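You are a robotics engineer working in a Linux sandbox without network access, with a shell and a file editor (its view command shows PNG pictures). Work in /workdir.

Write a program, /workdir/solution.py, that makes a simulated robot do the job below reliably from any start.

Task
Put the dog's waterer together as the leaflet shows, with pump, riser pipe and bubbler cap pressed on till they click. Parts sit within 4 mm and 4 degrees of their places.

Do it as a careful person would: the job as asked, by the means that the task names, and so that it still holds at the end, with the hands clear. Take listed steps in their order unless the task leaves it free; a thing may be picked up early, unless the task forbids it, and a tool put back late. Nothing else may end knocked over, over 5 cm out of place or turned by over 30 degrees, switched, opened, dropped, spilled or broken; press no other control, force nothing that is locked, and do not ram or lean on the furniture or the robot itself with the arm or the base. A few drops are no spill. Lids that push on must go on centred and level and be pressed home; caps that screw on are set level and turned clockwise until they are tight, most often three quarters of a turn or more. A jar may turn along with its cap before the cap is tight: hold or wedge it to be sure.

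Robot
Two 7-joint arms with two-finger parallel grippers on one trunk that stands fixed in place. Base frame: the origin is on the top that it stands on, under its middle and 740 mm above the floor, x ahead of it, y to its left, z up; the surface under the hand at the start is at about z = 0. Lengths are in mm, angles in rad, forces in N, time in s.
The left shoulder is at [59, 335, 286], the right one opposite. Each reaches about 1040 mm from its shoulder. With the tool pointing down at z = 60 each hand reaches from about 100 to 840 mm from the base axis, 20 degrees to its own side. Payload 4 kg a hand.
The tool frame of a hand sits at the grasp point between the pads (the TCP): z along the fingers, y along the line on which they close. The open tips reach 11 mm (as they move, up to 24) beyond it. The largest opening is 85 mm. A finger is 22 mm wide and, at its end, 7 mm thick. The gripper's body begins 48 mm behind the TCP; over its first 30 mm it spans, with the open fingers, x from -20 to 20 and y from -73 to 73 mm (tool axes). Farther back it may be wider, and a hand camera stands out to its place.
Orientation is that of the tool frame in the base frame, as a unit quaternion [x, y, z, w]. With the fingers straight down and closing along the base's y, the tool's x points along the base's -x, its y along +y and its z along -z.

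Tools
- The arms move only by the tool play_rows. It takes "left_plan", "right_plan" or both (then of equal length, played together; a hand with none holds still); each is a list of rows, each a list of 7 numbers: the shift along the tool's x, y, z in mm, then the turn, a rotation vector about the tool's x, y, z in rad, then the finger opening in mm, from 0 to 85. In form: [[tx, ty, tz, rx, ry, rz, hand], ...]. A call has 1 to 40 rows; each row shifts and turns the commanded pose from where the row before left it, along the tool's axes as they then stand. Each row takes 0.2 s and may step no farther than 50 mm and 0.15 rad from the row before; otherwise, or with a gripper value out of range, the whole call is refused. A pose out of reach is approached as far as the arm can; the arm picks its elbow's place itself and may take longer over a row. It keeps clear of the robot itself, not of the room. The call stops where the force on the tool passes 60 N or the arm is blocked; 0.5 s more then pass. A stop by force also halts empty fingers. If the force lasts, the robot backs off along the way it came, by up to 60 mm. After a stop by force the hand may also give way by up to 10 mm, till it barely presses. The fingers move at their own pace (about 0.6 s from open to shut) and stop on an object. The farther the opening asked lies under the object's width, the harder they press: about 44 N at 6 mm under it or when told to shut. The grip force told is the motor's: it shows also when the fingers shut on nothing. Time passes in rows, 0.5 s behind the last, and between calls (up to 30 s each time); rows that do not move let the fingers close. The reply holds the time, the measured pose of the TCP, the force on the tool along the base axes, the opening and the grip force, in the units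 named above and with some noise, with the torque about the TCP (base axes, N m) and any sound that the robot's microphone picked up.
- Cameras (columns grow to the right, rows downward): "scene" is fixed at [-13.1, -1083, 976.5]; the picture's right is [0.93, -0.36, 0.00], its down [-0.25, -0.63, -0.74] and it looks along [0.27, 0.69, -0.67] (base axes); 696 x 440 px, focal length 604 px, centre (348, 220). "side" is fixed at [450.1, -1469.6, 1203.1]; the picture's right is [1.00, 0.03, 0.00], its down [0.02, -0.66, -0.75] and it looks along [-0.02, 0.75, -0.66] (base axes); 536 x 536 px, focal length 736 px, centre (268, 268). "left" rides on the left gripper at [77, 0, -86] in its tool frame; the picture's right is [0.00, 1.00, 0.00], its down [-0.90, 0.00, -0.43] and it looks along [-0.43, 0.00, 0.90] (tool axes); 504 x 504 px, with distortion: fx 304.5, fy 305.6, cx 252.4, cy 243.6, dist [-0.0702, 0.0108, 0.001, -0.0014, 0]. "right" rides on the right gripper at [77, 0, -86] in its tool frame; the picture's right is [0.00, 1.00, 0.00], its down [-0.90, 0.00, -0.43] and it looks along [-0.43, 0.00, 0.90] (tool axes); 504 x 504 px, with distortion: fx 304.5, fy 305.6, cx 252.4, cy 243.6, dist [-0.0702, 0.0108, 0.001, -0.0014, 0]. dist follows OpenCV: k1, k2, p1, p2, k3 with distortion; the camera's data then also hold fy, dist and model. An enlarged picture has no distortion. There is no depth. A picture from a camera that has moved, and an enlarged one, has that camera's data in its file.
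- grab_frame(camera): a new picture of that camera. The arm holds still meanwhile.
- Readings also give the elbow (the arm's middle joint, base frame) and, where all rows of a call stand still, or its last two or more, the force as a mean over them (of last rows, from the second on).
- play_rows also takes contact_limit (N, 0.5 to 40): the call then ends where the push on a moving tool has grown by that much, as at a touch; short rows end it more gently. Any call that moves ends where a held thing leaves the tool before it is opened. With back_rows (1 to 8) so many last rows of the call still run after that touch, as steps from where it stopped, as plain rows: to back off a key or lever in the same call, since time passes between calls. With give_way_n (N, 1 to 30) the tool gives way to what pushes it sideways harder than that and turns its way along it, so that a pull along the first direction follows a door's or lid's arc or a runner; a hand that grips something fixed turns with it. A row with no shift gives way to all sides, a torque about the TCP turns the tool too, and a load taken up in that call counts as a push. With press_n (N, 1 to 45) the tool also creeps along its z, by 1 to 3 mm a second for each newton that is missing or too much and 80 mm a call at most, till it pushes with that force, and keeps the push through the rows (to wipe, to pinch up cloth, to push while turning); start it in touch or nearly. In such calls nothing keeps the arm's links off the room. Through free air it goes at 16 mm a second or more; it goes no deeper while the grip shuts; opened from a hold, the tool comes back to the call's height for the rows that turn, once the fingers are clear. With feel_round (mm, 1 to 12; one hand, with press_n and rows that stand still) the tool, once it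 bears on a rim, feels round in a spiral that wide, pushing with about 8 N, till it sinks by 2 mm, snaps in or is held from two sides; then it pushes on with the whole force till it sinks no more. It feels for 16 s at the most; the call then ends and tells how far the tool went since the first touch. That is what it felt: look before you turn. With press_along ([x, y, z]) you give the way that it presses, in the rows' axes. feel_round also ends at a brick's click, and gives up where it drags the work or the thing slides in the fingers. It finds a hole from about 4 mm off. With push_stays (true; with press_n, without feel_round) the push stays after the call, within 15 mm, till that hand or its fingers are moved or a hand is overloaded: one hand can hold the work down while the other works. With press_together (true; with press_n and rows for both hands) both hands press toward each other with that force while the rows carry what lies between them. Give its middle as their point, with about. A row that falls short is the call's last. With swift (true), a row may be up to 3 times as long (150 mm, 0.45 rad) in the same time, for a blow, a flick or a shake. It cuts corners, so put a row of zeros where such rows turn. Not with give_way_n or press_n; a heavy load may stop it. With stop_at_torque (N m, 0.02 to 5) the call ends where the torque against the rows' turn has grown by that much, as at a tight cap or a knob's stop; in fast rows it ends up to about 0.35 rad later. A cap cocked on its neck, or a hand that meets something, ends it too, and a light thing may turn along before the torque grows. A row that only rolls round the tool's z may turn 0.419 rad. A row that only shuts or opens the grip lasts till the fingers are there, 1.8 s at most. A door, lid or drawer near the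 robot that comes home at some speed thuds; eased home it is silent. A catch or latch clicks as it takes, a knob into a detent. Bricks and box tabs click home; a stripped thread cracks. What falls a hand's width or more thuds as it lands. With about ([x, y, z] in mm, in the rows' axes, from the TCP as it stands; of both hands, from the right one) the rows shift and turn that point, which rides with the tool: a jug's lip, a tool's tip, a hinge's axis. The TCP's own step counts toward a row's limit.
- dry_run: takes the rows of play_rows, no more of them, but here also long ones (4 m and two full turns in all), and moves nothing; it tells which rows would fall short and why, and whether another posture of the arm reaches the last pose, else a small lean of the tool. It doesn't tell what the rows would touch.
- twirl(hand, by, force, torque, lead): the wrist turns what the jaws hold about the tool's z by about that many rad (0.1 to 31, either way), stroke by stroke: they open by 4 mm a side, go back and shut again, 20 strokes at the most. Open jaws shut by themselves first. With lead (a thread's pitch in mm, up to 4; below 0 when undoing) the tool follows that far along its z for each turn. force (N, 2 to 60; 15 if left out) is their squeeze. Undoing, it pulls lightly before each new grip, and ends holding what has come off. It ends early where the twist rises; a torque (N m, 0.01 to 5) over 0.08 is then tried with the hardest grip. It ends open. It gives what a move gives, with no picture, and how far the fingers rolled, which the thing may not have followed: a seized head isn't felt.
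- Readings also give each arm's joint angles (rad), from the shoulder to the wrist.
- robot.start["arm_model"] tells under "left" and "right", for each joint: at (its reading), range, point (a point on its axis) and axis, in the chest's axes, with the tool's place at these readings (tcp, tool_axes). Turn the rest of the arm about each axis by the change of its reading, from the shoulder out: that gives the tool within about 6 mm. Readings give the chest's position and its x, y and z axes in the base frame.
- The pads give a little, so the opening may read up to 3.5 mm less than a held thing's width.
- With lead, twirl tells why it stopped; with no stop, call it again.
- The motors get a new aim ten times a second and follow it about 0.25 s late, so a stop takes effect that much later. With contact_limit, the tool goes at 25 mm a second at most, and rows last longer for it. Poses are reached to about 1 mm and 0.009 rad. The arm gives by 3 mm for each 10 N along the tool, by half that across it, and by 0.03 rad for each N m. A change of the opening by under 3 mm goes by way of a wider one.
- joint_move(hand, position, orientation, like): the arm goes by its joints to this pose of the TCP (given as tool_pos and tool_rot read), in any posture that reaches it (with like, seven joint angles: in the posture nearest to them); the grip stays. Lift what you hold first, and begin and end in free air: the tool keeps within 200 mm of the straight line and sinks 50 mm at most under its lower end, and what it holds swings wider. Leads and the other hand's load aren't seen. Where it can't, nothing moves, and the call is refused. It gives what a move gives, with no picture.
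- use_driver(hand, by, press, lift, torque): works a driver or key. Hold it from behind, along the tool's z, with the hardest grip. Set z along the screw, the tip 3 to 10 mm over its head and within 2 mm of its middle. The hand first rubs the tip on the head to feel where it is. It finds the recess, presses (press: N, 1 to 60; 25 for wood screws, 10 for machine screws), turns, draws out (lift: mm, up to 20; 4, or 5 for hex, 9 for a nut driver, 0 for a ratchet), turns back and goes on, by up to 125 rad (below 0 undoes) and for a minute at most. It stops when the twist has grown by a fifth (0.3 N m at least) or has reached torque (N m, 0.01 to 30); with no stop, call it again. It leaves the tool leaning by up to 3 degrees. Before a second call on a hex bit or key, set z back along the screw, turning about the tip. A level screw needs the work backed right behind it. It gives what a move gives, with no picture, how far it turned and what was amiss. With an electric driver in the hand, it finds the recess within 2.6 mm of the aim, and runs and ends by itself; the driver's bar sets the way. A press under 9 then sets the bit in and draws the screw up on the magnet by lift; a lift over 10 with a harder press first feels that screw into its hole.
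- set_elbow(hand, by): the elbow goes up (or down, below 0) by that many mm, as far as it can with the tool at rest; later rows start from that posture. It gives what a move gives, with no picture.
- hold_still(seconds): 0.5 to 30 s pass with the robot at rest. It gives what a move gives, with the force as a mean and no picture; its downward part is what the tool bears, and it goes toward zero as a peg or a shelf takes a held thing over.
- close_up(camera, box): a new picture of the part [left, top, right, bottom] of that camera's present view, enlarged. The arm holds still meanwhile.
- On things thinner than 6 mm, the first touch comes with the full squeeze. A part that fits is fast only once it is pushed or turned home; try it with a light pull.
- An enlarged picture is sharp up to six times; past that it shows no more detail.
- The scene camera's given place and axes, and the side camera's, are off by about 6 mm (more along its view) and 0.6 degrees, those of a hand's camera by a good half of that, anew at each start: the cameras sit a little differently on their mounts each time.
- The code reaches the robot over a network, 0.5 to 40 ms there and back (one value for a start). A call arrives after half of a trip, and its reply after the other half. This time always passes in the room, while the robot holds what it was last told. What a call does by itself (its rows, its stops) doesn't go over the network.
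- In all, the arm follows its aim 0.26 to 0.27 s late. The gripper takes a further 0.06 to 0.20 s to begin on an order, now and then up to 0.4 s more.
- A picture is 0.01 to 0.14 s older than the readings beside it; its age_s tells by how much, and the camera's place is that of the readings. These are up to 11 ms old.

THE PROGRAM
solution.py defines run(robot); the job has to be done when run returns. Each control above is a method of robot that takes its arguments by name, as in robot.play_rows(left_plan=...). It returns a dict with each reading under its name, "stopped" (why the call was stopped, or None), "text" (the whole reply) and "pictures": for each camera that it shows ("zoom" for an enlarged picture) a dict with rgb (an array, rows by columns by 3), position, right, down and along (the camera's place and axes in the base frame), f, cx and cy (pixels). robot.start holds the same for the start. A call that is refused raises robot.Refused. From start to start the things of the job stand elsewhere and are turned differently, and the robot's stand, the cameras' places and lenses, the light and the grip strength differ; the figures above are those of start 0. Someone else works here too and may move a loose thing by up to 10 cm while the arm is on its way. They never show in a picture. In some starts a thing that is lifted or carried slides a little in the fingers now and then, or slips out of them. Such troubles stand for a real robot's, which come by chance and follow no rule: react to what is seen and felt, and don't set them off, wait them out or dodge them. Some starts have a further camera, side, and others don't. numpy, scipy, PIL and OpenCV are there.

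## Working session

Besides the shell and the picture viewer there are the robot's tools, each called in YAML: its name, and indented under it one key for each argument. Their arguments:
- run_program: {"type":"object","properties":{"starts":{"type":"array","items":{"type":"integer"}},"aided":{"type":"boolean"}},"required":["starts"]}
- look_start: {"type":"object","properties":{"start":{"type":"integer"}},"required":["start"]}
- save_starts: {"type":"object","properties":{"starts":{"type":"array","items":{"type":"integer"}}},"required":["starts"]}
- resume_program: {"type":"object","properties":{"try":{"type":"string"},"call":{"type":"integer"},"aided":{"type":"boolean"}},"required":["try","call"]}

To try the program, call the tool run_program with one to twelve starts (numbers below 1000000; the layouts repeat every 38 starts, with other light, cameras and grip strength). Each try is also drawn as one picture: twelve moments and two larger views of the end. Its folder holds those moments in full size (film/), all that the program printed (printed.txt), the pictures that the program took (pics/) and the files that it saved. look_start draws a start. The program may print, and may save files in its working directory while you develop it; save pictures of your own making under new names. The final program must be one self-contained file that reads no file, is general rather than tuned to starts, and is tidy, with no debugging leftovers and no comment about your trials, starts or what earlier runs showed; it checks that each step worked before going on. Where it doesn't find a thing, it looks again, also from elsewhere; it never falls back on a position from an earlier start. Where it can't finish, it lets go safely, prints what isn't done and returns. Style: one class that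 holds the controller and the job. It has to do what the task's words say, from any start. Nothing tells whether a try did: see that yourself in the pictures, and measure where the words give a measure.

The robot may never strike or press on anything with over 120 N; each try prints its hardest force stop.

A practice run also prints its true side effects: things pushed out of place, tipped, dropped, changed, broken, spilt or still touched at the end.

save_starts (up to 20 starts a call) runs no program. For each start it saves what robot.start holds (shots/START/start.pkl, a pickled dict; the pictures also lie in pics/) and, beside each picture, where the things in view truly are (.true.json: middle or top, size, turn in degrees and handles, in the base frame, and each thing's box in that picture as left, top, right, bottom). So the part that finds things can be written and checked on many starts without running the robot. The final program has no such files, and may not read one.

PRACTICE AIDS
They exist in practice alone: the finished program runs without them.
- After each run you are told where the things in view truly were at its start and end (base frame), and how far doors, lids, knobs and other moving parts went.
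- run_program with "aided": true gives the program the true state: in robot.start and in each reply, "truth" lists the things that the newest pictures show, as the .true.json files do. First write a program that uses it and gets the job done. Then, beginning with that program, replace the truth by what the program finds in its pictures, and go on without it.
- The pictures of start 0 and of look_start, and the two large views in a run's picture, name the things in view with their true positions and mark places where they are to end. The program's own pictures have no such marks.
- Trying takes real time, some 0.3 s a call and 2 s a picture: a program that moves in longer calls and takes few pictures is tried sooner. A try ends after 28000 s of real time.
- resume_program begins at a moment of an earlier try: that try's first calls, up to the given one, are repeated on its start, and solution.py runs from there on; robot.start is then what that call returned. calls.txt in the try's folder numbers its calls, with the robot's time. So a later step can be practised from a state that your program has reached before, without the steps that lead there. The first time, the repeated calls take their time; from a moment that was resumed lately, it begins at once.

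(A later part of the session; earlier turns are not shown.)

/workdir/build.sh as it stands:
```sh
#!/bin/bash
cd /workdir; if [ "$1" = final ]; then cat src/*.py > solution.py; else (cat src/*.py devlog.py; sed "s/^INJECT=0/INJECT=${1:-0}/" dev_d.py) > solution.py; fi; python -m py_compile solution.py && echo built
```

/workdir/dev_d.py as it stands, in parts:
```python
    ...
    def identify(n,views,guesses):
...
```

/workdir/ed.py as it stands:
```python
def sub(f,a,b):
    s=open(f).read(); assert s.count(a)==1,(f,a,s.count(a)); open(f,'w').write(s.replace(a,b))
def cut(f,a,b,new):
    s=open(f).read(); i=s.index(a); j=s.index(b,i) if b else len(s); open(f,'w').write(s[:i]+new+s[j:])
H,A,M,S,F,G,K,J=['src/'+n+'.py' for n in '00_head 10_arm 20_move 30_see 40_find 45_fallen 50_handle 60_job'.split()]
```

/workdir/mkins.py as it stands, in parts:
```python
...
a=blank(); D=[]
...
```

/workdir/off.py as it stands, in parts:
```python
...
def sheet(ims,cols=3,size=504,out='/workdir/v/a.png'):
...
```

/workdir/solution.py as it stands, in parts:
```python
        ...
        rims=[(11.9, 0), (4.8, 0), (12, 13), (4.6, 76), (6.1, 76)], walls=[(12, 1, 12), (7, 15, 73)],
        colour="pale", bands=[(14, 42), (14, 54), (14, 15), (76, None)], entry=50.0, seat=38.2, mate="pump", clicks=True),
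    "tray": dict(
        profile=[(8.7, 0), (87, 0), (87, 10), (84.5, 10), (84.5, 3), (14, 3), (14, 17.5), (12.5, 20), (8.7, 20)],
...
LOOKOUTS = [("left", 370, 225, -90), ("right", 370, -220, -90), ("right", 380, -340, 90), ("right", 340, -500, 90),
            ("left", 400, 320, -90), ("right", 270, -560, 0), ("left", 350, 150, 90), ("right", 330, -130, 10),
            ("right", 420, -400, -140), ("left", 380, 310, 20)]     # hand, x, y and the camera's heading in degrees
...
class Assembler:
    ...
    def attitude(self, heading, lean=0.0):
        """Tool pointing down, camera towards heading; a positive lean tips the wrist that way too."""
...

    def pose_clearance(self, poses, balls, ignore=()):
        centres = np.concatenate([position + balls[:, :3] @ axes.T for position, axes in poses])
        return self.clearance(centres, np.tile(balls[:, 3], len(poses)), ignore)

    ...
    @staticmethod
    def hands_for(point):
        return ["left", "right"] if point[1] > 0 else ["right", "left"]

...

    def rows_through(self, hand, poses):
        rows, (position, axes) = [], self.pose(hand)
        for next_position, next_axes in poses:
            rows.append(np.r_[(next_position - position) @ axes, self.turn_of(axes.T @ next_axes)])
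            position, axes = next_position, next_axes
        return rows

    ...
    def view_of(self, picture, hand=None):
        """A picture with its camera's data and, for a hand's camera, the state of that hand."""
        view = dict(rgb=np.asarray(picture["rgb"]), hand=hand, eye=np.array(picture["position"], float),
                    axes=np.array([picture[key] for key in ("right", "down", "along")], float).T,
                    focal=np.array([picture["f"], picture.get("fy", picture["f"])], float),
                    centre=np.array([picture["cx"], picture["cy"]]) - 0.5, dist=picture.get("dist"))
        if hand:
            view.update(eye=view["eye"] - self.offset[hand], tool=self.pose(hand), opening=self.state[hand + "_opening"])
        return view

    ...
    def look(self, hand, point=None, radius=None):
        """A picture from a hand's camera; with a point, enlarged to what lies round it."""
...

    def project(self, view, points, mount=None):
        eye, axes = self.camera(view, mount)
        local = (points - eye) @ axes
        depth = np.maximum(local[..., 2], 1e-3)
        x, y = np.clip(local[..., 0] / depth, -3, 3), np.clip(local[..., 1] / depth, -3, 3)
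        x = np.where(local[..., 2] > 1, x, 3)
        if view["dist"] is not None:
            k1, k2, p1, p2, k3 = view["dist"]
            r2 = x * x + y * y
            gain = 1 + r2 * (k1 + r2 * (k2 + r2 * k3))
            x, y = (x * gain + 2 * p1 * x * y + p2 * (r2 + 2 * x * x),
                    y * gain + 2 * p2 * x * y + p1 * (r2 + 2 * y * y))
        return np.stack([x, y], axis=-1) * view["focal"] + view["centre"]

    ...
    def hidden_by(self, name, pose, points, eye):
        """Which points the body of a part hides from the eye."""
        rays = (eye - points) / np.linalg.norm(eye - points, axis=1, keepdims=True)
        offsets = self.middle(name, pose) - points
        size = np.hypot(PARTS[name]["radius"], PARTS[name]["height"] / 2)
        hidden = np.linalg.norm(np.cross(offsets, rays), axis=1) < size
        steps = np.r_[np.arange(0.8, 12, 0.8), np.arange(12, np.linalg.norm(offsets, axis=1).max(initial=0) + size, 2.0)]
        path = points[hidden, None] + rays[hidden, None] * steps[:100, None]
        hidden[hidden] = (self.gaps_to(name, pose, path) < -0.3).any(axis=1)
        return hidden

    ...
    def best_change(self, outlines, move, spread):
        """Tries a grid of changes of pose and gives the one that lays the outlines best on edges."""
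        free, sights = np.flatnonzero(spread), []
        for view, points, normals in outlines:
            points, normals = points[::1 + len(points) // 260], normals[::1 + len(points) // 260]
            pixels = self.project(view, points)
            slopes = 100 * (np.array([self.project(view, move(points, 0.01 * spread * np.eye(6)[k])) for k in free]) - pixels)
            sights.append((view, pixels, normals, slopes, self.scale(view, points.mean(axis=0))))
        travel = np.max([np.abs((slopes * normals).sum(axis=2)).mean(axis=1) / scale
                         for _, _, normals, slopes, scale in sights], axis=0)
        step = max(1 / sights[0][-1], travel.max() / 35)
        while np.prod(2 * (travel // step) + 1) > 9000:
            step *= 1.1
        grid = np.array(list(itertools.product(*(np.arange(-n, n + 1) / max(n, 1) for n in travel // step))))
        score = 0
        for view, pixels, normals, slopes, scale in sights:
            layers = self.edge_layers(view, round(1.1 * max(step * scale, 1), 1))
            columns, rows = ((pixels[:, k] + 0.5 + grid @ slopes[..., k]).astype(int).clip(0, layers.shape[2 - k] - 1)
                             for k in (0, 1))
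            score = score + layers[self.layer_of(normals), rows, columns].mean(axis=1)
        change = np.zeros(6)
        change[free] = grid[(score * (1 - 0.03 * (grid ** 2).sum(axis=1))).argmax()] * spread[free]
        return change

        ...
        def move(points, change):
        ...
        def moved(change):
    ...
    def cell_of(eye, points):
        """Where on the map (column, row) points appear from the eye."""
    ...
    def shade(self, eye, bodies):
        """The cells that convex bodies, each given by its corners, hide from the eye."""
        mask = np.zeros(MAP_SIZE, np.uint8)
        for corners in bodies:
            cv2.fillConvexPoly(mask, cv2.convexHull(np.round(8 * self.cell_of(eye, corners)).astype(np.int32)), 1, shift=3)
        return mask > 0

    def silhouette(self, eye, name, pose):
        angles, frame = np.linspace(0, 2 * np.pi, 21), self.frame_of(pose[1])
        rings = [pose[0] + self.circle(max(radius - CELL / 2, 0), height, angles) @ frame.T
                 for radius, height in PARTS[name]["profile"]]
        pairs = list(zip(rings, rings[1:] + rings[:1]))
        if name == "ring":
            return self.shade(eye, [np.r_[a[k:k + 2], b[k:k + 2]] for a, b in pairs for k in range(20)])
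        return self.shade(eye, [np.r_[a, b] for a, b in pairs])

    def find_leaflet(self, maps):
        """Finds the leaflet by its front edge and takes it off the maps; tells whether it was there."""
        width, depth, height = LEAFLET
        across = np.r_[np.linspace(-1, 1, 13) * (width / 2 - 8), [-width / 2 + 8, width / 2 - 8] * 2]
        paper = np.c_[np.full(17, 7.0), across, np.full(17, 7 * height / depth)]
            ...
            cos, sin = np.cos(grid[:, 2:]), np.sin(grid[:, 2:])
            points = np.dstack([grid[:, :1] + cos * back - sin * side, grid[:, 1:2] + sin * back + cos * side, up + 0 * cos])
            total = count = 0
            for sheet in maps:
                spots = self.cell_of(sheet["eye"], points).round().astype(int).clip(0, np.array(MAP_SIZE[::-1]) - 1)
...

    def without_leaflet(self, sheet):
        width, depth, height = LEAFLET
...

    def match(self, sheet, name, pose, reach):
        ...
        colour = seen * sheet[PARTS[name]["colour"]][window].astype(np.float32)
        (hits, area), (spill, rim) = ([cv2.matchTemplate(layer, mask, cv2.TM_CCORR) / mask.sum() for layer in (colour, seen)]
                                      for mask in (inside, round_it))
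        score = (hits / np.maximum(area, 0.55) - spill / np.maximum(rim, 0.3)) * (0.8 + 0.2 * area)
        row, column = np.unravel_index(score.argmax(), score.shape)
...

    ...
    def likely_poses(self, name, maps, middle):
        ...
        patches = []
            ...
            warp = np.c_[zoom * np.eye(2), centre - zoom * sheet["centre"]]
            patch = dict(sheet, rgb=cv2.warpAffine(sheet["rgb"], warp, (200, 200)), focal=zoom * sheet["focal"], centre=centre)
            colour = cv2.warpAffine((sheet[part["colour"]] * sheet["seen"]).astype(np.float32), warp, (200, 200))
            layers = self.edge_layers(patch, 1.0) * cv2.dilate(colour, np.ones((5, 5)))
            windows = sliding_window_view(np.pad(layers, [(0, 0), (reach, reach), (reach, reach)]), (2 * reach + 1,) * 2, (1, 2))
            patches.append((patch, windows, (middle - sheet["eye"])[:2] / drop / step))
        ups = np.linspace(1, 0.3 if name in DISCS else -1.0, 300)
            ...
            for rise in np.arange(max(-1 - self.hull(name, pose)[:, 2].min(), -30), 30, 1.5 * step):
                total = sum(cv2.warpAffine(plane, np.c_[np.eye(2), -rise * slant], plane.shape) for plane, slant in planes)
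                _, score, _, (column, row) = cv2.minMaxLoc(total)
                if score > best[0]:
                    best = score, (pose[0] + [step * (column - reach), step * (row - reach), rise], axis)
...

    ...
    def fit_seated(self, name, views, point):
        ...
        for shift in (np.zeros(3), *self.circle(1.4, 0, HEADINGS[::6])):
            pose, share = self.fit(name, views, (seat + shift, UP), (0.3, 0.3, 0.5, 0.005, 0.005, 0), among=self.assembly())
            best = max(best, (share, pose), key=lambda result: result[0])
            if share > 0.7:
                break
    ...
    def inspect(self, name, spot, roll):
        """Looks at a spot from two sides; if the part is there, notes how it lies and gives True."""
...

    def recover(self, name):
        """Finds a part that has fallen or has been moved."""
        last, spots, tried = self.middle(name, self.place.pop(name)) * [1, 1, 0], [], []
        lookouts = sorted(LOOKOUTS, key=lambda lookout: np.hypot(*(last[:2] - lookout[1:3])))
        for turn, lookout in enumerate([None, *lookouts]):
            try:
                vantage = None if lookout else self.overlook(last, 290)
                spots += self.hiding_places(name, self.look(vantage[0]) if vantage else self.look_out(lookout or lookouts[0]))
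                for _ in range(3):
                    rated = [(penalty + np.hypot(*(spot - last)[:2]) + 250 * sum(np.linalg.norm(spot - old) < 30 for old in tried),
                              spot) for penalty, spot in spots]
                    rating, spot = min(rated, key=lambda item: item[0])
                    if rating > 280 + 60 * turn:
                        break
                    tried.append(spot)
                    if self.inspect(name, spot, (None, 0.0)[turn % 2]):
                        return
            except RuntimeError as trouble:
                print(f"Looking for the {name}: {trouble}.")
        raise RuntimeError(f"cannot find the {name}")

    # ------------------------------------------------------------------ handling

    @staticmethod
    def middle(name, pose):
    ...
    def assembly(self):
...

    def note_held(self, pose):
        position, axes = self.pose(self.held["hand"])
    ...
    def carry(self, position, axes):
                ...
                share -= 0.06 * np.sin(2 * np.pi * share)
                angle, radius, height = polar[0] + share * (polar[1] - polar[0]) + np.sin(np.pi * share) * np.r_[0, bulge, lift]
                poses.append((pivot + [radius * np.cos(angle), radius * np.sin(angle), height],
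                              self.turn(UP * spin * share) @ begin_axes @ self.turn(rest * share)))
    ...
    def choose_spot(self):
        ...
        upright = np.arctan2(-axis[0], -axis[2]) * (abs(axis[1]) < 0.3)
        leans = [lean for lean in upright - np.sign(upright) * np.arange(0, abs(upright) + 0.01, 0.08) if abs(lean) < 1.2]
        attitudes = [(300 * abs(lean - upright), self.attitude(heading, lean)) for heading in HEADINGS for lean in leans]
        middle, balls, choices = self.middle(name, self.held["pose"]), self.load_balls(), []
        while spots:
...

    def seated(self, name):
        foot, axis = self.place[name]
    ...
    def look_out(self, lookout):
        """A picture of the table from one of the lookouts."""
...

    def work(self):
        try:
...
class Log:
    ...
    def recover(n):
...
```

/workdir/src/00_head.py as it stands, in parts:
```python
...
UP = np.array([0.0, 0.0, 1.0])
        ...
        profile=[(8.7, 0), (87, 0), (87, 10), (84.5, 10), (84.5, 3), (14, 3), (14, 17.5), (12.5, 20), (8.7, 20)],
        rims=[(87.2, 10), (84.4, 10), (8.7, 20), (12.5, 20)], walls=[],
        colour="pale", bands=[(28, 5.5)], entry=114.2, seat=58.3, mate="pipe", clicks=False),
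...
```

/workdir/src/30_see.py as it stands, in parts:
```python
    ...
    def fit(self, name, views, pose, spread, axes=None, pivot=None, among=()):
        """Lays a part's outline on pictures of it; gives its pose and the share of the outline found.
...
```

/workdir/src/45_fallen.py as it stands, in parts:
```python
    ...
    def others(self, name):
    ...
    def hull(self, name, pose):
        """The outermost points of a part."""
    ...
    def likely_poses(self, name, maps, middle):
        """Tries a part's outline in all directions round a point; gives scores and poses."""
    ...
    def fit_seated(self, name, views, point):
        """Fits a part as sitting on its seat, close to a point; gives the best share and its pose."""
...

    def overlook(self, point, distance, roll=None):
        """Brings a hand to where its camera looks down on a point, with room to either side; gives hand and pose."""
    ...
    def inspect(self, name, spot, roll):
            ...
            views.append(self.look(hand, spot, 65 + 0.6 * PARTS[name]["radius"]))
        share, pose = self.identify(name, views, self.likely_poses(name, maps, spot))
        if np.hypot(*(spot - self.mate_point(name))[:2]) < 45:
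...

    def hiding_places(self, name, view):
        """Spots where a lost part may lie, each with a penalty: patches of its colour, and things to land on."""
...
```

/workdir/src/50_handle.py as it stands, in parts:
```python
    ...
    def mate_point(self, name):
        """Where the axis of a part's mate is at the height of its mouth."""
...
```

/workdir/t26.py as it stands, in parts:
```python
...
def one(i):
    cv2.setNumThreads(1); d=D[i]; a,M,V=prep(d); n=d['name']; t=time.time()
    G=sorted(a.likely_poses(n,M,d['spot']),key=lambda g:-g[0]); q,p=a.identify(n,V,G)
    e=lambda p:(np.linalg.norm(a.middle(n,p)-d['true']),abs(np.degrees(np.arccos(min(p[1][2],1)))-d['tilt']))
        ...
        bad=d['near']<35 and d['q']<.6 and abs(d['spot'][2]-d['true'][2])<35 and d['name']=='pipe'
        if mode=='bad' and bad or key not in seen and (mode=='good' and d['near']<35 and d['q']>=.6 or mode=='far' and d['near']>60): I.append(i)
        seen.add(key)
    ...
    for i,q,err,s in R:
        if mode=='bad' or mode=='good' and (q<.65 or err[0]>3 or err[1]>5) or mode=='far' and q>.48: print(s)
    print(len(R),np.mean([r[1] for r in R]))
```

```bash
cd /workdir && export OMP_NUM_THREADS=1 OPENBLAS_NUM_THREADS=1; python - <<'E'
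from ed import *
sub(H,"rims=[(87.2, 10), (84.4, 10), (8.7, 20), (12.5, 20)]","rims=[(87.2, 10), (84.4, 10), (8.7, 20), (12.5, 20), (8.7, 3), (14, 3)]")
cut(G,"        share, pose = self.identify(name, views, self.likely_poses","    def hiding_places(",'''        share, pose = self.best_pose(name, maps, views, spot)
        if share >= 0.55:
            self.place[name] = pose
        return share >= 0.55

''')
sub(G,"    def overlook(self",'''    def best_pose(self, name, maps, views, spot):
        """How a part lies near a spot, be it anyhow, flat on the table or on its seat; gives a share and a pose."""
        share, pose = self.identify(name, views, self.likely_poses(name, maps, spot))
        results = [(share, pose)]
        if pose and pose[1][2] > 0.99 and self.hull(name, pose)[:, 2].min() < 4:
            pose, share = self.fit(name, views, (pose[0] * [1, 1, 0], UP), (4, 4, 0, 0, 0, 0), among=self.others(name))
            results.append((1.2 * share, pose))
        if np.hypot(*(spot - self.mate_point(name))[:2]) < 45:
            results.append(self.fit_seated(name, views, self.mate_point(name)))
        return max(results, key=lambda result: result[0])

    def overlook(self''')
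sub('t26.py',"q,p=a.identify(n,V,G)","a.likely_poses=lambda *k:G; q,p=a.best_pose(n,M,V,d['spot'])")
sub('t26.py',"or mode=='far' and d['near']>60): I.append(i)","or mode=='far' and d['near']>60) or mode==d['run'] and d['near']<35: I.append(i)")
sub('t26.py',"if mode=='bad' or mode=='good'","if mode not in('good','far') or mode=='good'")
E
python mkins.py | head -1; time python t26.py 036_start110
```

```text
501 372
474 036_start110 tray [401, 149, 10] 0 z25 old 0.55 new 0.66 err 4.0 0 rank (0, 1.0, [1.0, 0.0]) 22s
475 036_start110 tray [401, 149, 10] 0 z25 old 0.61 new 0.62 err 4.2 0 rank (0, 1.0, [5.0, 0.0]) 20s
476 036_start110 tray [401, 149, 10] 0 z25 old 0.66 new 0.61 err 8.1 4 rank (0, 1.0, [1.0, 0.0]) 21s
477 036_start110 tray [401, 149, 10] 0 z25 old 0.68 new 0.60 err 4.1 0 rank (0, 1.0, [2.0, 0.0]) 22s
478 036_start110 tray [401, 149, 10] 0 z25 old 0.54 new 0.61 err 6.0 4 rank (0, 1.0, [5.0, 0.0]) 24s
480 036_start110 tray [401, 149, 10] 0 z25 old 0.38 new 0.63 err 6.0 4 rank (0, 1.0, [1.0, 0.0]) 24s
6 0.6215584777597288
real	1m13.364s
user	1m58.508s
sys	0m15.830s
```

```bash
cd /workdir && export OMP_NUM_THREADS=1 OPENBLAS_NUM_THREADS=1; (python t26.py good > good.out 2>&1; python t26.py far > far.out 2>&1; python kin.py > kin.out 2>&1; echo done) 
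```

```text
Still running in the background as job /tmp/bash_jobs.1000/d5936b9b4a6d (pid 9735).
```

```bash
cd /workdir; cat /tmp/bash_jobs.1000/d5936b9b4a6d/stdout /tmp/bash_jobs.1000/d5936b9b4a6d/rc 2>/dev/null; ps aux | grep "python" | grep -v grep | cut -c1-150; cat good.out far.out kin.out 2>/dev/null | cut -c1-170
```

```text
done
0
212 024_start20 pump [476, -399, 21] 90 z25 old 0.64 new 0.64 err 0.9 0 rank (1, 0.94, [1.0, 9.0]) 31s
256 028_start109 pipe [359, -151, 17] 94 z25 old 0.76 new 0.57 err 0.5 2 rank (0, 1.0, [4.0, 2.0]) 29s
475 036_start110 tray [401, 149, 10] 0 z25 old 0.61 new 0.62 err 4.2 0 rank (0, 1.0, [5.0, 0.0]) 19s
497 036_start274 pump [362, -254, 29] 90 z25 old 0.63 new 0.64 err 0.6 0 rank (0, 1.0, [4.0, 5.0]) 21s
499 036_start274 pump [247, -345, 29] 90 z25 old 0.62 new 0.55 err 1.1 2 rank (17, 0.85, [1.0, 2.0]) 22s
171 0.911205817483406
28 0.29749149405810277
1 7 (-10.8, 'rows', '', 'right', [410.0, -520.0, 285.0]) [] [] [] 19 11
2 7 (10.0, 'rows', 'filter', 'left', [526.0, 435.0, 162.0]) ['pump'] [] [] 21 13
9 7 (15.8, 'rows', 'cap', 'right', [257.0, -124.0, 158.0]) ['pump'] [] [] 21 12
13 7 (10.0, 'rows', 'filter', 'left', [408.0, 357.0, 162.0]) ['ring'] [] [] 21 12
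16 7 (-1.9, 'swing', '', 'right', [378.0, -338.0, 295.0]) [] [] [] 22 13
20 7 (15.8, 'rows', 'cap', 'right', [366.0, -159.0, 158.0]) ['ring'] [] [] 21 13
27 7 (-22.7, 'rows', '', 'right', [410.0, -559.0, 285.0]) [] [] [] 20 12
30 7 (10.0, 'rows', 'filter', 'left', [402.0, 418.0, 162.0]) ['cap'] [] [] 21 11
36 7 (10.0, 'rows', 'filter', 'left', [539.0, 420.0, 162.0]) ['cap'] [] [] 21 12
```

```bash
cd /workdir && export OMP_NUM_THREADS=1 OPENBLAS_NUM_THREADS=1; cp -r src old/src_d; python - <<'E'
from ed import *
sub(H,'''(76, None)], entry=50.0, seat=38.2, mate="pump", clicks=True),''','''(76, None)],
        entry=50.0, seat=38.2, mate="pump", clicks=True),''')
sub(S,'''            view.update(eye=view["eye"] - self.offset[hand], tool=self.pose(hand), opening=self.state[hand + "_opening"])
''','''            view["eye"] -= self.offset[hand]
            view.update(tool=self.pose(hand), opening=self.state[hand + "_opening"])
''')
sub(S,'''        steps = np.r_[np.arange(0.8, 12, 0.8), np.arange(12, np.linalg.norm(offsets, axis=1).max(initial=0) + size, 2.0)]
''','''        farthest = np.linalg.norm(offsets, axis=1).max(initial=0) + size
        steps = np.r_[np.arange(0.8, 12, 0.8), np.arange(12, farthest, 2.0)]
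''')
sub(S,'''            slopes = 100 * (np.array([self.project(view, move(points, 0.01 * spread * np.eye(6)[k])) for k in free]) - pixels)
''','''            nudged = [self.project(view, move(points, 0.01 * spread * np.eye(6)[k])) for k in free]
            slopes = 100 * (np.array(nudged) - pixels)
''')
sub(F,'''            cv2.fillConvexPoly(mask, cv2.convexHull(np.round(8 * self.cell_of(eye, corners)).astype(np.int32)), 1, shift=3)
''','''            eighths = np.round(8 * self.cell_of(eye, corners)).astype(np.int32)
            cv2.fillConvexPoly(mask, cv2.convexHull(eighths), 1, shift=3)
''')
sub(F,'''            points = np.dstack([grid[:, :1] + cos * back - sin * side, grid[:, 1:2] + sin * back + cos * side, up + 0 * cos])
''','''            points = np.dstack([grid[:, :1] + cos * back - sin * side, grid[:, 1:2] + sin * back + cos * side,
                                np.tile(up, (len(grid), 1))])
''')
sub(F,'''        (hits, area), (spill, rim) = ([cv2.matchTemplate(layer, mask, cv2.TM_CCORR) / mask.sum() for layer in (colour, seen)]
                                      for mask in (inside, round_it))
''','''        hits, area, spill, rim = (cv2.matchTemplate(layer, mask, cv2.TM_CCORR) / mask.sum()
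                                  for mask in (inside, round_it) for layer in (colour, seen))
''')
sub(G,'''            patch = dict(sheet, rgb=cv2.warpAffine(sheet["rgb"], warp, (200, 200)), focal=zoom * sheet["focal"], centre=centre)
''','''            rgb = cv2.warpAffine(sheet["rgb"], warp, (200, 200))
            patch = dict(sheet, rgb=rgb, focal=zoom * sheet["focal"], centre=centre)
''')
sub(G,'''            windows = sliding_window_view(np.pad(layers, [(0, 0), (reach, reach), (reach, reach)]), (2 * reach + 1,) * 2, (1, 2))
''','''            layers = np.pad(layers, [(0, 0), (reach, reach), (reach, reach)])
            windows = sliding_window_view(layers, (2 * reach + 1, 2 * reach + 1), axis=(1, 2))
''')
sub(G,'''                total = sum(cv2.warpAffine(plane, np.c_[np.eye(2), -rise * slant], plane.shape) for plane, slant in planes)
''','''                total = sum(cv2.warpAffine(plane, np.c_[np.eye(2), -rise * slant], plane.shape)
                            for plane, slant in planes)
''')
sub(G,'''(0.3, 0.3, 0.5, 0.005, 0.005, 0), among=self.assembly())
''','''(0.3, 0.3, 0.5, 0.005, 0.005, 0),
                                   among=self.assembly())
''')
cut(G,"    def recover(self, name):",None,'''    def recover(self, name):
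        """Finds a part that has fallen or has been moved."""
        last, spots, tried = self.middle(name, self.place.pop(name)) * [1, 1, 0], [], []
        lookouts = sorted(LOOKOUTS, key=lambda lookout: np.hypot(*(last[:2] - lookout[1:3])))

        def rating(penalty, spot):
            return penalty + np.hypot(*(spot - last)[:2]) + 250 * sum(np.linalg.norm(spot - old) < 30 for old in tried)

        for turn, lookout in enumerate([None, *lookouts]):
            try:
                vantage = None if lookout else self.overlook(last, 290)
                view = self.look(vantage[0]) if vantage else self.look_out(lookout or lookouts[0])
                spots += self.hiding_places(name, view)
                for _ in range(3):
                    penalty, spot = min(spots, key=lambda item: rating(*item))
                    if rating(penalty, spot) > 280 + 60 * turn:
                        break
                    tried.append(spot)
                    if self.inspect(name, spot, (None, 0.0)[turn % 2]):
                        return
            except RuntimeError as trouble:
                print(f"Looking for the {name}: {trouble}.")
        raise RuntimeError(f"cannot find the {name}")
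''')
sub(K,'''                angle, radius, height = polar[0] + share * (polar[1] - polar[0]) + np.sin(np.pi * share) * np.r_[0, bulge, lift]
''','''                detour = np.sin(np.pi * share) * np.r_[0, bulge, lift]
                angle, radius, height = polar[0] + share * (polar[1] - polar[0]) + detour
''')
sub(K,'''        leans = [lean for lean in upright - np.sign(upright) * np.arange(0, abs(upright) + 0.01, 0.08) if abs(lean) < 1.2]
        attitudes = [(300 * abs(lean - upright), self.attitude(heading, lean)) for heading in HEADINGS for lean in leans]
''','''        leans = upright - np.sign(upright) * np.arange(0, abs(upright) + 0.01, 0.08)
        attitudes = [(300 * abs(lean - upright), self.attitude(heading, lean))
                     for heading in HEADINGS for lean in leans if abs(lean) < 1.2]
''')
E
./build.sh final; awk 'length>120{print FILENAME":"FNR": "$0}' src/*.py; python -m pyflakes solution.py 2>&1 | head; python -m pycodestyle --max-line-length=120 solution.py 2>&1 | head; python - <<'E'
import re,ast
s=open('/workdir/solution.py').read(); t=ast.parse(s)
C=[n for n in t.body if isinstance(n,ast.ClassDef)][0]
for f in C.body:
    if isinstance(f,ast.FunctionDef) and len(re.findall(r'self\.'+f.name+r'\b',s))==0: print('unused',f.name)
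print([f.name for f in C.body if isinstance(f,ast.FunctionDef) and not ast.get_docstring(f)])
print([i+1 for i,l in enumerate(s.split('\n\n\n')) if l.startswith('    ')], len(s.splitlines()))
E
```

```text
built
python3.13: No module named pyflakes
python3.13: No module named pycodestyle
unused __init__
unused work
['__init__', 'turn', 'turn_of', 'wrap', 'heading_of', 'shoulder', 'bearing', 'pose_clearance', 'hands_for', 'pose', 'joints', 'rows_through', 'set_fingers', 'project', 'circle', 'layer_of', 'silhouette', 'without_leaflet', 'others', 'middle', 'assembly', 'note_held', 'holds', 'check_grip', 'shift_assembly', 'seated', 'work']
[3] 1578
```

```bash
cd /workdir && export OMP_NUM_THREADS=1 OPENBLAS_NUM_THREADS=1; python - <<'E'
from ed import *
import glob,re
for f in sorted(glob.glob('src/*.py')):
    s=open(f).read().rstrip('\n')+'\n'
    if f!=H: s='\n'+s.lstrip('\n')
    open(f,'w').write(s)
def doc(f,head,text): sub(f,head+'\n',head+'\n        """'+text+'"""\n')
doc(A,"    def pose_clearance(self, poses, balls, ignore=()):","The least gap of balls in the tool frame over several tool poses.")
doc(A,"    def hands_for(point):","Both hands, the nearer one first.")
doc(M,"    def rows_through(self, hand, poses):","The rows that take the tool from where it is through the given poses.")
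doc(S,"    def project(self, view, points, mount=None):","The pixels at which points appear.")
doc(F,"    def silhouette(self, eye, name, pose):","The cells that a part hides from the eye.")
doc(F,"    def without_leaflet(self, sheet):","A map on which the leaflet and its drawings do not count.")
doc(K,"    def note_held(self, pose):","Keeps the held part's foot and axis in the tool frame.")
doc(K,"    def seated(self, name):","Whether a part stands upright on its seat and, if it should, has clicked.")
doc(J,"    def work(self):","Does the job, takes the hands clear and tells how it went.")
sub(F,'"""Finds the leaflet by its front edge and takes it off the maps; tells whether it was there."""','"""Finds the leaflet by its front edge; tells whether it was there."""')
sub(J,'''        except RuntimeError as trouble:
            print(f"Stopped: {trouble}.")''','''        except Exception as trouble:
            print(f"Stopped: {trouble}.")''')
E
./build.sh final; grep -n "#" solution.py | grep -v "\-\-\-\-\-" | cut -c1-170; grep -n "print(" solution.py; grep -n "open(\|pickle\|truth" solution.py
```

```text
built
21:# profile: half section as (radius, height); rims: circles and walls: cylinders that show as edges;
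22:# bands: where it can be gripped, as width and height of the fingertips (None: end to end), the best first;
23:# entry, seat: height of its foot where it meets its mate and where it rests; clicks: whether it snaps on.
63:LEAFLET = (420.0, 193.0, 265.0)     # width, depth and height of the leaning sheet
64:WRIST = 309.5                       # from the grasp point back to the wrist's centre
69:            ("right", 420, -400, -140), ("left", 380, 310, 20)]     # hand, x, y and the camera's heading in degrees
70:CELL, MAP_CORNER, MAP_SIZE = 2.0, np.array([-240.0, -1000.0]), (920, 630)   # maps of the table
71:FOUND, FAINT = 0.62, 0.45           # share of an outline that has to lie on edges: in plain view, and in poor view
1067:        if name == "ring":      # its two ends differ only by a chamfer
1176:        self.held["pose"][0][1] -= self.middle(name, self.held["pose"])[1]    # closing draws it to the middle
1031:                print(f"Looking for the {name}: {trouble}.")
1540:                print(f"The {name}: {trouble}.")
1570:            print(f"Stopped: {trouble}.")
1576:            print(f"The hands are not parked: {trouble}.")
1578:            print(f"Not put in: {', '.join(ORDER[len(self.done):])}.")
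1580:            print("All parts are in, but one that had clicked has come loose again.")
1582:            print("The waterer is put together.")
grep: warning: stray \ before -
grep: warning: stray \ before -
grep: warning: stray \ before -
grep: warning: stray \ before -
```

run_program:
  starts: [304,305,306,307,308,309,310,311,312,313]

```text
start 304: the program ran to its end; ended at 448 s after 270 calls; force stops 0; side effects: none; picture: runs/037_start304/film.png
truly, at the start (base frame, mm): waterer basin middle [350.0, -17.0, 40.0], turned 98.0 degrees; foam ring middle [588.0, -333.0, 12.0], turned 70.0 degrees; filter tray middle [330.0, 195.0, 10.0], turned -90.0 degrees; carbon filter middle [499.0, 428.0, 9.0], turned 132.0 degrees; drinking dish middle [345.0, -294.0, 12.0], turned -53.0 degrees; waterer pump middle [510.0, -517.0, 21.0], turned 77.0 degrees; riser pipe middle [503.0, -54.0, 38.0], turned -17.0 degrees; bubbler cap middle [419.0, -488.0, 13.0], turned 169.0 degrees; dog waterer leaflet middle [658.0, 6.0, 133.0], turned -87.0 degrees
truly, at the end (base frame, mm): waterer basin middle [350.0, -17.0, 40.0], turned 98.0 degrees; foam ring middle [350.0, -17.0, 25.0], turned 121.0 degrees; filter tray middle [350.0, -17.0, 68.0], turned -115.0 degrees; carbon filter middle [350.0, -18.0, 70.0], turned 72.0 degrees; drinking dish middle [350.0, -16.0, 86.0], turned -13.0 degrees; waterer pump middle [350.0, -17.0, 29.0], turned 149.0 degrees; riser pipe middle [350.0, -17.0, 76.0], turned 2.0 degrees; bubbler cap middle [350.0, -17.0, 115.0], turned -121.0 degrees
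The tray: the left hand was stopped: stopped in row 9 (left hand): the held thing left the tool; the commanded pose is now the measured one.
The waterer is put together.

start 305: the program ran to its end; ended at 418 s after 255 calls; force stops 0; side effects: none; picture: runs/037_start305/film.png
truly, at the start (base frame, mm): waterer basin middle [257.0, -70.0, 40.0], turned -95.0 degrees; foam ring middle [539.0, -463.0, 12.0], turned -11.0 degrees; filter tray middle [192.0, 154.0, 10.0], turned -7.0 degrees; carbon filter middle [473.0, 390.0, 9.0], turned 135.0 degrees; drinking dish middle [253.0, -341.0, 12.0], turned 61.0 degrees; waterer pump middle [494.0, -253.0, 21.0], turned -29.0 degrees; riser pipe middle [422.0, -413.0, 38.0], turned 152.0 degrees; bubbler cap middle [527.0, -335.0, 13.0], turned -126.0 degrees; dog waterer leaflet middle [578.0, 43.0, 133.0], turned -90.0 degrees
truly, at the end (base frame, mm): waterer basin middle [257.0, -70.0, 40.0], turned -95.0 degrees; foam ring middle [258.0, -70.0, 25.0], turned 59.0 degrees; filter tray middle [258.0, -69.0, 68.0], turned -18.0 degrees; carbon filter middle [258.0, -68.0, 70.0], turned 65.0 degrees; drinking dish middle [257.0, -68.0, 86.0], turned 120.0 degrees; waterer pump middle [257.0, -70.0, 29.0], turned 11.0 degrees; riser pipe middle [257.0, -70.0, 76.0], turned -138.0 degrees; bubbler cap middle [257.0, -70.0, 115.0], turned -76.0 degrees; dog waterer leaflet middle [578.0, 43.0, 133.0], turned -90.0 degrees
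The waterer is put together.

start 306: the program ran to its end; ended at 513 s after 298 calls; force stops 0; side effects: none; picture: runs/037_start306/film.png
truly, at the start (base frame, mm): waterer basin middle [407.0, -63.0, 40.0], turned 4.0 degrees; foam ring middle [614.0, -310.0, 12.0], turned 118.0 degrees; filter tray middle [251.0, 223.0, 10.0], turned -96.0 degrees; carbon filter middle [526.0, 435.0, 9.0], turned 108.0 degrees; drinking dish middle [334.0, -298.0, 12.0], turned -1.0 degrees; waterer pump middle [172.0, -407.0, 21.0], turned -135.0 degrees; riser pipe middle [233.0, -72.0, 38.0], turned -143.0 degrees; bubbler cap middle [412.0, -455.0, 13.0], turned 96.0 degrees; dog waterer leaflet middle [654.0, 27.0, 133.0], turned -84.0 degrees
truly, at the end (base frame, mm): waterer basin middle [407.0, -63.0, 40.0], turned 4.0 degrees; foam ring middle [407.0, -64.0, 25.0], turned 158.0 degrees; filter tray middle [406.0, -63.0, 68.0], turned -106.0 degrees; carbon filter middle [407.0, -62.0, 70.0], turned 42.0 degrees; drinking dish middle [406.0, -62.0, 86.0], turned 28.0 degrees; waterer pump middle [407.0, -63.0, 29.0], turned -38.0 degrees; riser pipe middle [407.0, -63.0, 76.0], turned -163.0 degrees; bubbler cap middle [407.0, -63.0, 115.0], turned 156.0 degrees
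The pump: it is not where it was seen.
The waterer is put together.

start 307: the program ran to its end; ended at 436 s after 261 calls; force stops 0; side effects: none; picture: runs/037_start307/film.png
truly, at the start (base frame, mm): waterer basin middle [337.0, -21.0, 40.0], turned -90.0 degrees; foam ring middle [430.0, -469.0, 12.0], turned 18.0 degrees; filter tray middle [260.0, 194.0, 10.0], turned -99.0 degrees; carbon filter middle [529.0, 415.0, 9.0], turned 157.0 degrees; drinking dish middle [280.0, -268.0, 12.0], turned -132.0 degrees; waterer pump middle [573.0, -301.0, 21.0], turned -119.0 degrees; riser pipe middle [485.0, -239.0, 38.0], turned -111.0 degrees; bubbler cap middle [193.0, -457.0, 13.0], turned -65.0 degrees; dog waterer leaflet middle [608.0, 34.0, 133.0], turned -78.0 degrees
truly, at the end (base frame, mm): waterer basin middle [337.0, -21.0, 40.0], turned -90.0 degrees; foam ring middle [336.0, -21.0, 25.0], turned 88.0 degrees; filter tray middle [335.0, -20.0, 68.0], turned -123.0 degrees; carbon filter middle [336.0, -21.0, 70.0], turned 94.0 degrees; drinking dish middle [338.0, -20.0, 86.0], turned -105.0 degrees; waterer pump middle [337.0, -21.0, 29.0], turned -82.0 degrees; riser pipe middle [337.0, -21.0, 76.0], turned -74.0 degrees; bubbler cap middle [337.0, -21.0, 115.0], turned 41.0 degrees; dog waterer leaflet middle [608.0, 34.0, 133.0], turned -78.0 degrees
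The filter: it is not between the fingers.
The waterer is put together.

start 308: the program ran to its end; ended at 407 s after 251 calls; force stops 0; side effects: none; picture: runs/037_start308/film.png
truly, at the start (base frame, mm): waterer basin middle [369.0, -28.0, 40.0], turned -5.0 degrees; foam ring middle [699.0, -317.0, 12.0], turned -6.0 degrees; filter tray middle [329.0, 180.0, 10.0], turned -90.0 degrees; carbon filter middle [301.0, 433.0, 9.0], turned 6.0 degrees; drinking dish middle [257.0, -271.0, 12.0], turned -70.0 degrees; waterer pump middle [531.0, -531.0, 21.0], turned 155.0 degrees; riser pipe middle [495.0, -241.0, 38.0], turned 46.0 degrees; bubbler cap middle [454.0, -468.0, 13.0], turned -134.0 degrees; dog waterer leaflet middle [621.0, 58.0, 133.0], turned -90.0 degrees; treat tray middle [355.0, -1000.0, 5.0], turned -90.0 degrees
truly, at the end (base frame, mm): waterer basin middle [369.0, -28.0, 40.0], turned -5.0 degrees; foam ring middle [368.0, -28.0, 25.0], turned 34.0 degrees; filter tray middle [369.0, -27.0, 68.0], turned -110.0 degrees; carbon filter middle [369.0, -27.0, 70.0], turned -64.0 degrees; drinking dish middle [370.0, -28.0, 86.0], turned -38.0 degrees; waterer pump middle [369.0, -28.0, 29.0], turned -135.0 degrees; riser pipe middle [369.0, -28.0, 76.0], turned 76.0 degrees; bubbler cap middle [369.0, -28.0, 115.0], turned -74.0 degrees; dog waterer leaflet middle [621.0, 58.0, 133.0], turned -90.0 degrees
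The waterer is put together.

start 309: the program ran to its end; ended at 407 s after 251 calls; force stops 0; side effects: none; picture: runs/037_start309/film.png
truly, at the start (base frame, mm): waterer basin middle [381.0, -123.0, 40.0], turned 88.0 degrees; foam ring middle [348.0, -638.0, 12.0], turned 43.0 degrees; filter tray middle [221.0, 159.0, 10.0], turned 58.0 degrees; carbon filter middle [493.0, 312.0, 9.0], turned 172.0 degrees; drinking dish middle [303.0, -378.0, 12.0], turned -83.0 degrees; waterer pump middle [499.0, -500.0, 21.0], turned 128.0 degrees; riser pipe middle [422.0, 61.0, 38.0], turned 76.0 degrees; bubbler cap middle [452.0, -267.0, 13.0], turned -5.0 degrees; dog waterer leaflet middle [644.0, -40.0, 133.0], turned -82.0 degrees
truly, at the end (base frame, mm): waterer basin middle [381.0, -123.0, 40.0], turned 88.0 degrees; foam ring middle [382.0, -123.0, 25.0], turned 124.0 degrees; filter tray middle [382.0, -124.0, 68.0], turned 48.0 degrees; carbon filter middle [382.0, -123.0, 70.0], turned 122.0 degrees; drinking dish middle [380.0, -123.0, 86.0], turned -44.0 degrees; waterer pump middle [381.0, -123.0, 29.0], turned 178.0 degrees; riser pipe middle [381.0, -123.0, 76.0], turned 56.0 degrees; bubbler cap middle [381.0, -123.0, 115.0], turned 15.0 degrees
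The waterer is put together.

start 310: the program ran to its end; ended at 449 s after 260 calls; force stops 0; side effects: none; picture: runs/037_start310/film.png
truly, at the start (base frame, mm): waterer basin middle [368.0, 31.0, 40.0], turned -96.0 degrees; foam ring middle [549.0, -369.0, 12.0], turned 11.0 degrees; filter tray middle [331.0, 249.0, 10.0], turned -95.0 degrees; carbon filter middle [490.0, 486.0, 9.0], turned 115.0 degrees; drinking dish middle [261.0, -207.0, 12.0], turned -92.0 degrees; waterer pump middle [264.0, -380.0, 21.0], turned 26.0 degrees; riser pipe middle [509.0, 192.0, 38.0], turned 2.0 degrees; bubbler cap middle [375.0, -404.0, 13.0], turned 28.0 degrees; dog waterer leaflet middle [662.0, 109.0, 133.0], turned -89.0 degrees
truly, at the end (base frame, mm): waterer basin middle [368.0, 31.0, 40.0], turned -96.0 degrees; foam ring middle [368.0, 30.0, 25.0], turned 61.0 degrees; filter tray middle [368.0, 30.0, 68.0], turned -124.0 degrees; carbon filter middle [368.0, 31.0, 70.0], turned 54.0 degrees; drinking dish middle [368.0, 31.0, 86.0], turned -71.0 degrees; waterer pump middle [368.0, 31.0, 29.0], turned 96.0 degrees; riser pipe middle [368.0, 31.0, 76.0], turned -29.0 degrees; bubbler cap middle [368.0, 31.0, 115.0], turned 87.0 degrees; dog waterer leaflet middle [662.0, 109.0, 133.0], turned -89.0 degrees
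The waterer is put together.

start 311: the program ran to its end; ended at 464 s after 283 calls; force stops 0; side effects: none; picture: runs/037_start311/film.png
truly, at the start (base frame, mm): waterer basin middle [350.0, -130.0, 40.0], turned -90.0 degrees; foam ring middle [414.0, -311.0, 12.0], turned 82.0 degrees; filter tray middle [319.0, 94.0, 10.0], turned 0.0 degrees; carbon filter middle [495.0, 315.0, 9.0], turned 134.0 degrees; drinking dish middle [239.0, -379.0, 12.0], turned 102.0 degrees; waterer pump middle [165.0, -550.0, 21.0], turned -138.0 degrees; riser pipe middle [475.0, -404.0, 38.0], turned 128.0 degrees; bubbler cap middle [465.0, -549.0, 13.0], turned 154.0 degrees; dog waterer leaflet middle [584.0, -109.0, 133.0], turned -84.0 degrees
truly, at the end (base frame, mm): waterer basin middle [350.0, -130.0, 40.0], turned -90.0 degrees; foam ring middle [351.0, -129.0, 25.0], turned 112.0 degrees; filter tray middle [350.0, -130.0, 68.0], turned -18.0 degrees; carbon filter middle [351.0, -131.0, 70.0], turned 83.0 degrees; drinking dish middle [351.0, -130.0, 86.0], turned 151.0 degrees; waterer pump middle [350.0, -130.0, 29.0], turned -38.0 degrees; riser pipe middle [350.0, -130.0, 76.0], turned 168.0 degrees; bubbler cap middle [350.0, -130.0, 115.0], turned -145.0 degrees; dog waterer leaflet middle [584.0, -109.0, 133.0], turned -84.0 degrees
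The filter: it is not where it was seen.
The waterer is put together.

start 312: the program ran to its end; ended at 443 s after 249 calls; force stops 0; side effects: none; picture: runs/037_start312/film.png
truly, at the start (base frame, mm): waterer basin middle [225.0, -21.0, 40.0], turned -98.0 degrees; foam ring middle [520.0, -506.0, 12.0], turned -134.0 degrees; filter tray middle [314.0, 210.0, 10.0], turned -99.0 degrees; carbon filter middle [343.0, 450.0, 9.0], turned 79.0 degrees; drinking dish middle [293.0, -281.0, 12.0], turned -96.0 degrees; waterer pump middle [267.0, -472.0, 21.0], turned -3.0 degrees; riser pipe middle [407.0, 77.0, 38.0], turned -42.0 degrees; bubbler cap middle [476.0, -354.0, 13.0], turned -169.0 degrees; dog waterer leaflet middle [617.0, 2.0, 133.0], turned -98.0 degrees
truly, at the end (base frame, mm): waterer basin middle [225.0, -21.0, 40.0], turned -98.0 degrees; foam ring middle [225.0, -22.0, 25.0], turned -54.0 degrees; filter tray middle [225.0, -21.0, 68.0], turned -139.0 degrees; carbon filter middle [225.0, -22.0, 70.0], turned -10.0 degrees; drinking dish middle [224.0, -22.0, 86.0], turned -47.0 degrees; waterer pump middle [225.0, -21.0, 29.0], turned 96.0 degrees; riser pipe middle [225.0, -21.0, 76.0], turned -73.0 degrees; bubbler cap middle [225.0, -21.0, 115.0], turned -99.0 degrees
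The waterer is put together.

start 313: the program ran to its end; ended at 509 s after 310 calls; force stops 0; side effects: none; picture: runs/037_start313/film.png
truly, at the start (base frame, mm): waterer basin middle [257.0, -124.0, 40.0], turned 6.0 degrees; foam ring middle [450.0, -390.0, 12.0], turned -76.0 degrees; filter tray middle [202.0, 104.0, 10.0], turned -102.0 degrees; carbon filter middle [367.0, 324.0, 9.0], turned 72.0 degrees; drinking dish middle [289.0, -393.0, 12.0], turned -84.0 degrees; waterer pump middle [43.0, -446.0, 21.0], turned 138.0 degrees; riser pipe middle [265.0, -534.0, 38.0], turned 140.0 degrees; bubbler cap middle [197.0, -570.0, 13.0], turned -159.0 degrees; dog waterer leaflet middle [551.0, -49.0, 133.0], turned -85.0 degrees
truly, at the end (base frame, mm): waterer basin middle [257.0, -124.0, 40.0], turned 6.0 degrees; foam ring middle [257.0, -123.0, 25.0], turned -17.0 degrees; filter tray middle [258.0, -125.0, 68.0], turned -112.0 degrees; carbon filter middle [258.0, -125.0, 70.0], turned 20.0 degrees; drinking dish middle [257.0, -125.0, 86.0], turned -24.0 degrees; waterer pump middle [257.0, -124.0, 29.0], turned -112.0 degrees; riser pipe middle [257.0, -124.0, 76.0], turned -129.0 degrees; bubbler cap middle [257.0, -124.0, 115.0], turned -49.0 degrees
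The filter: it is not where it was seen.
The waterer is put together.
```

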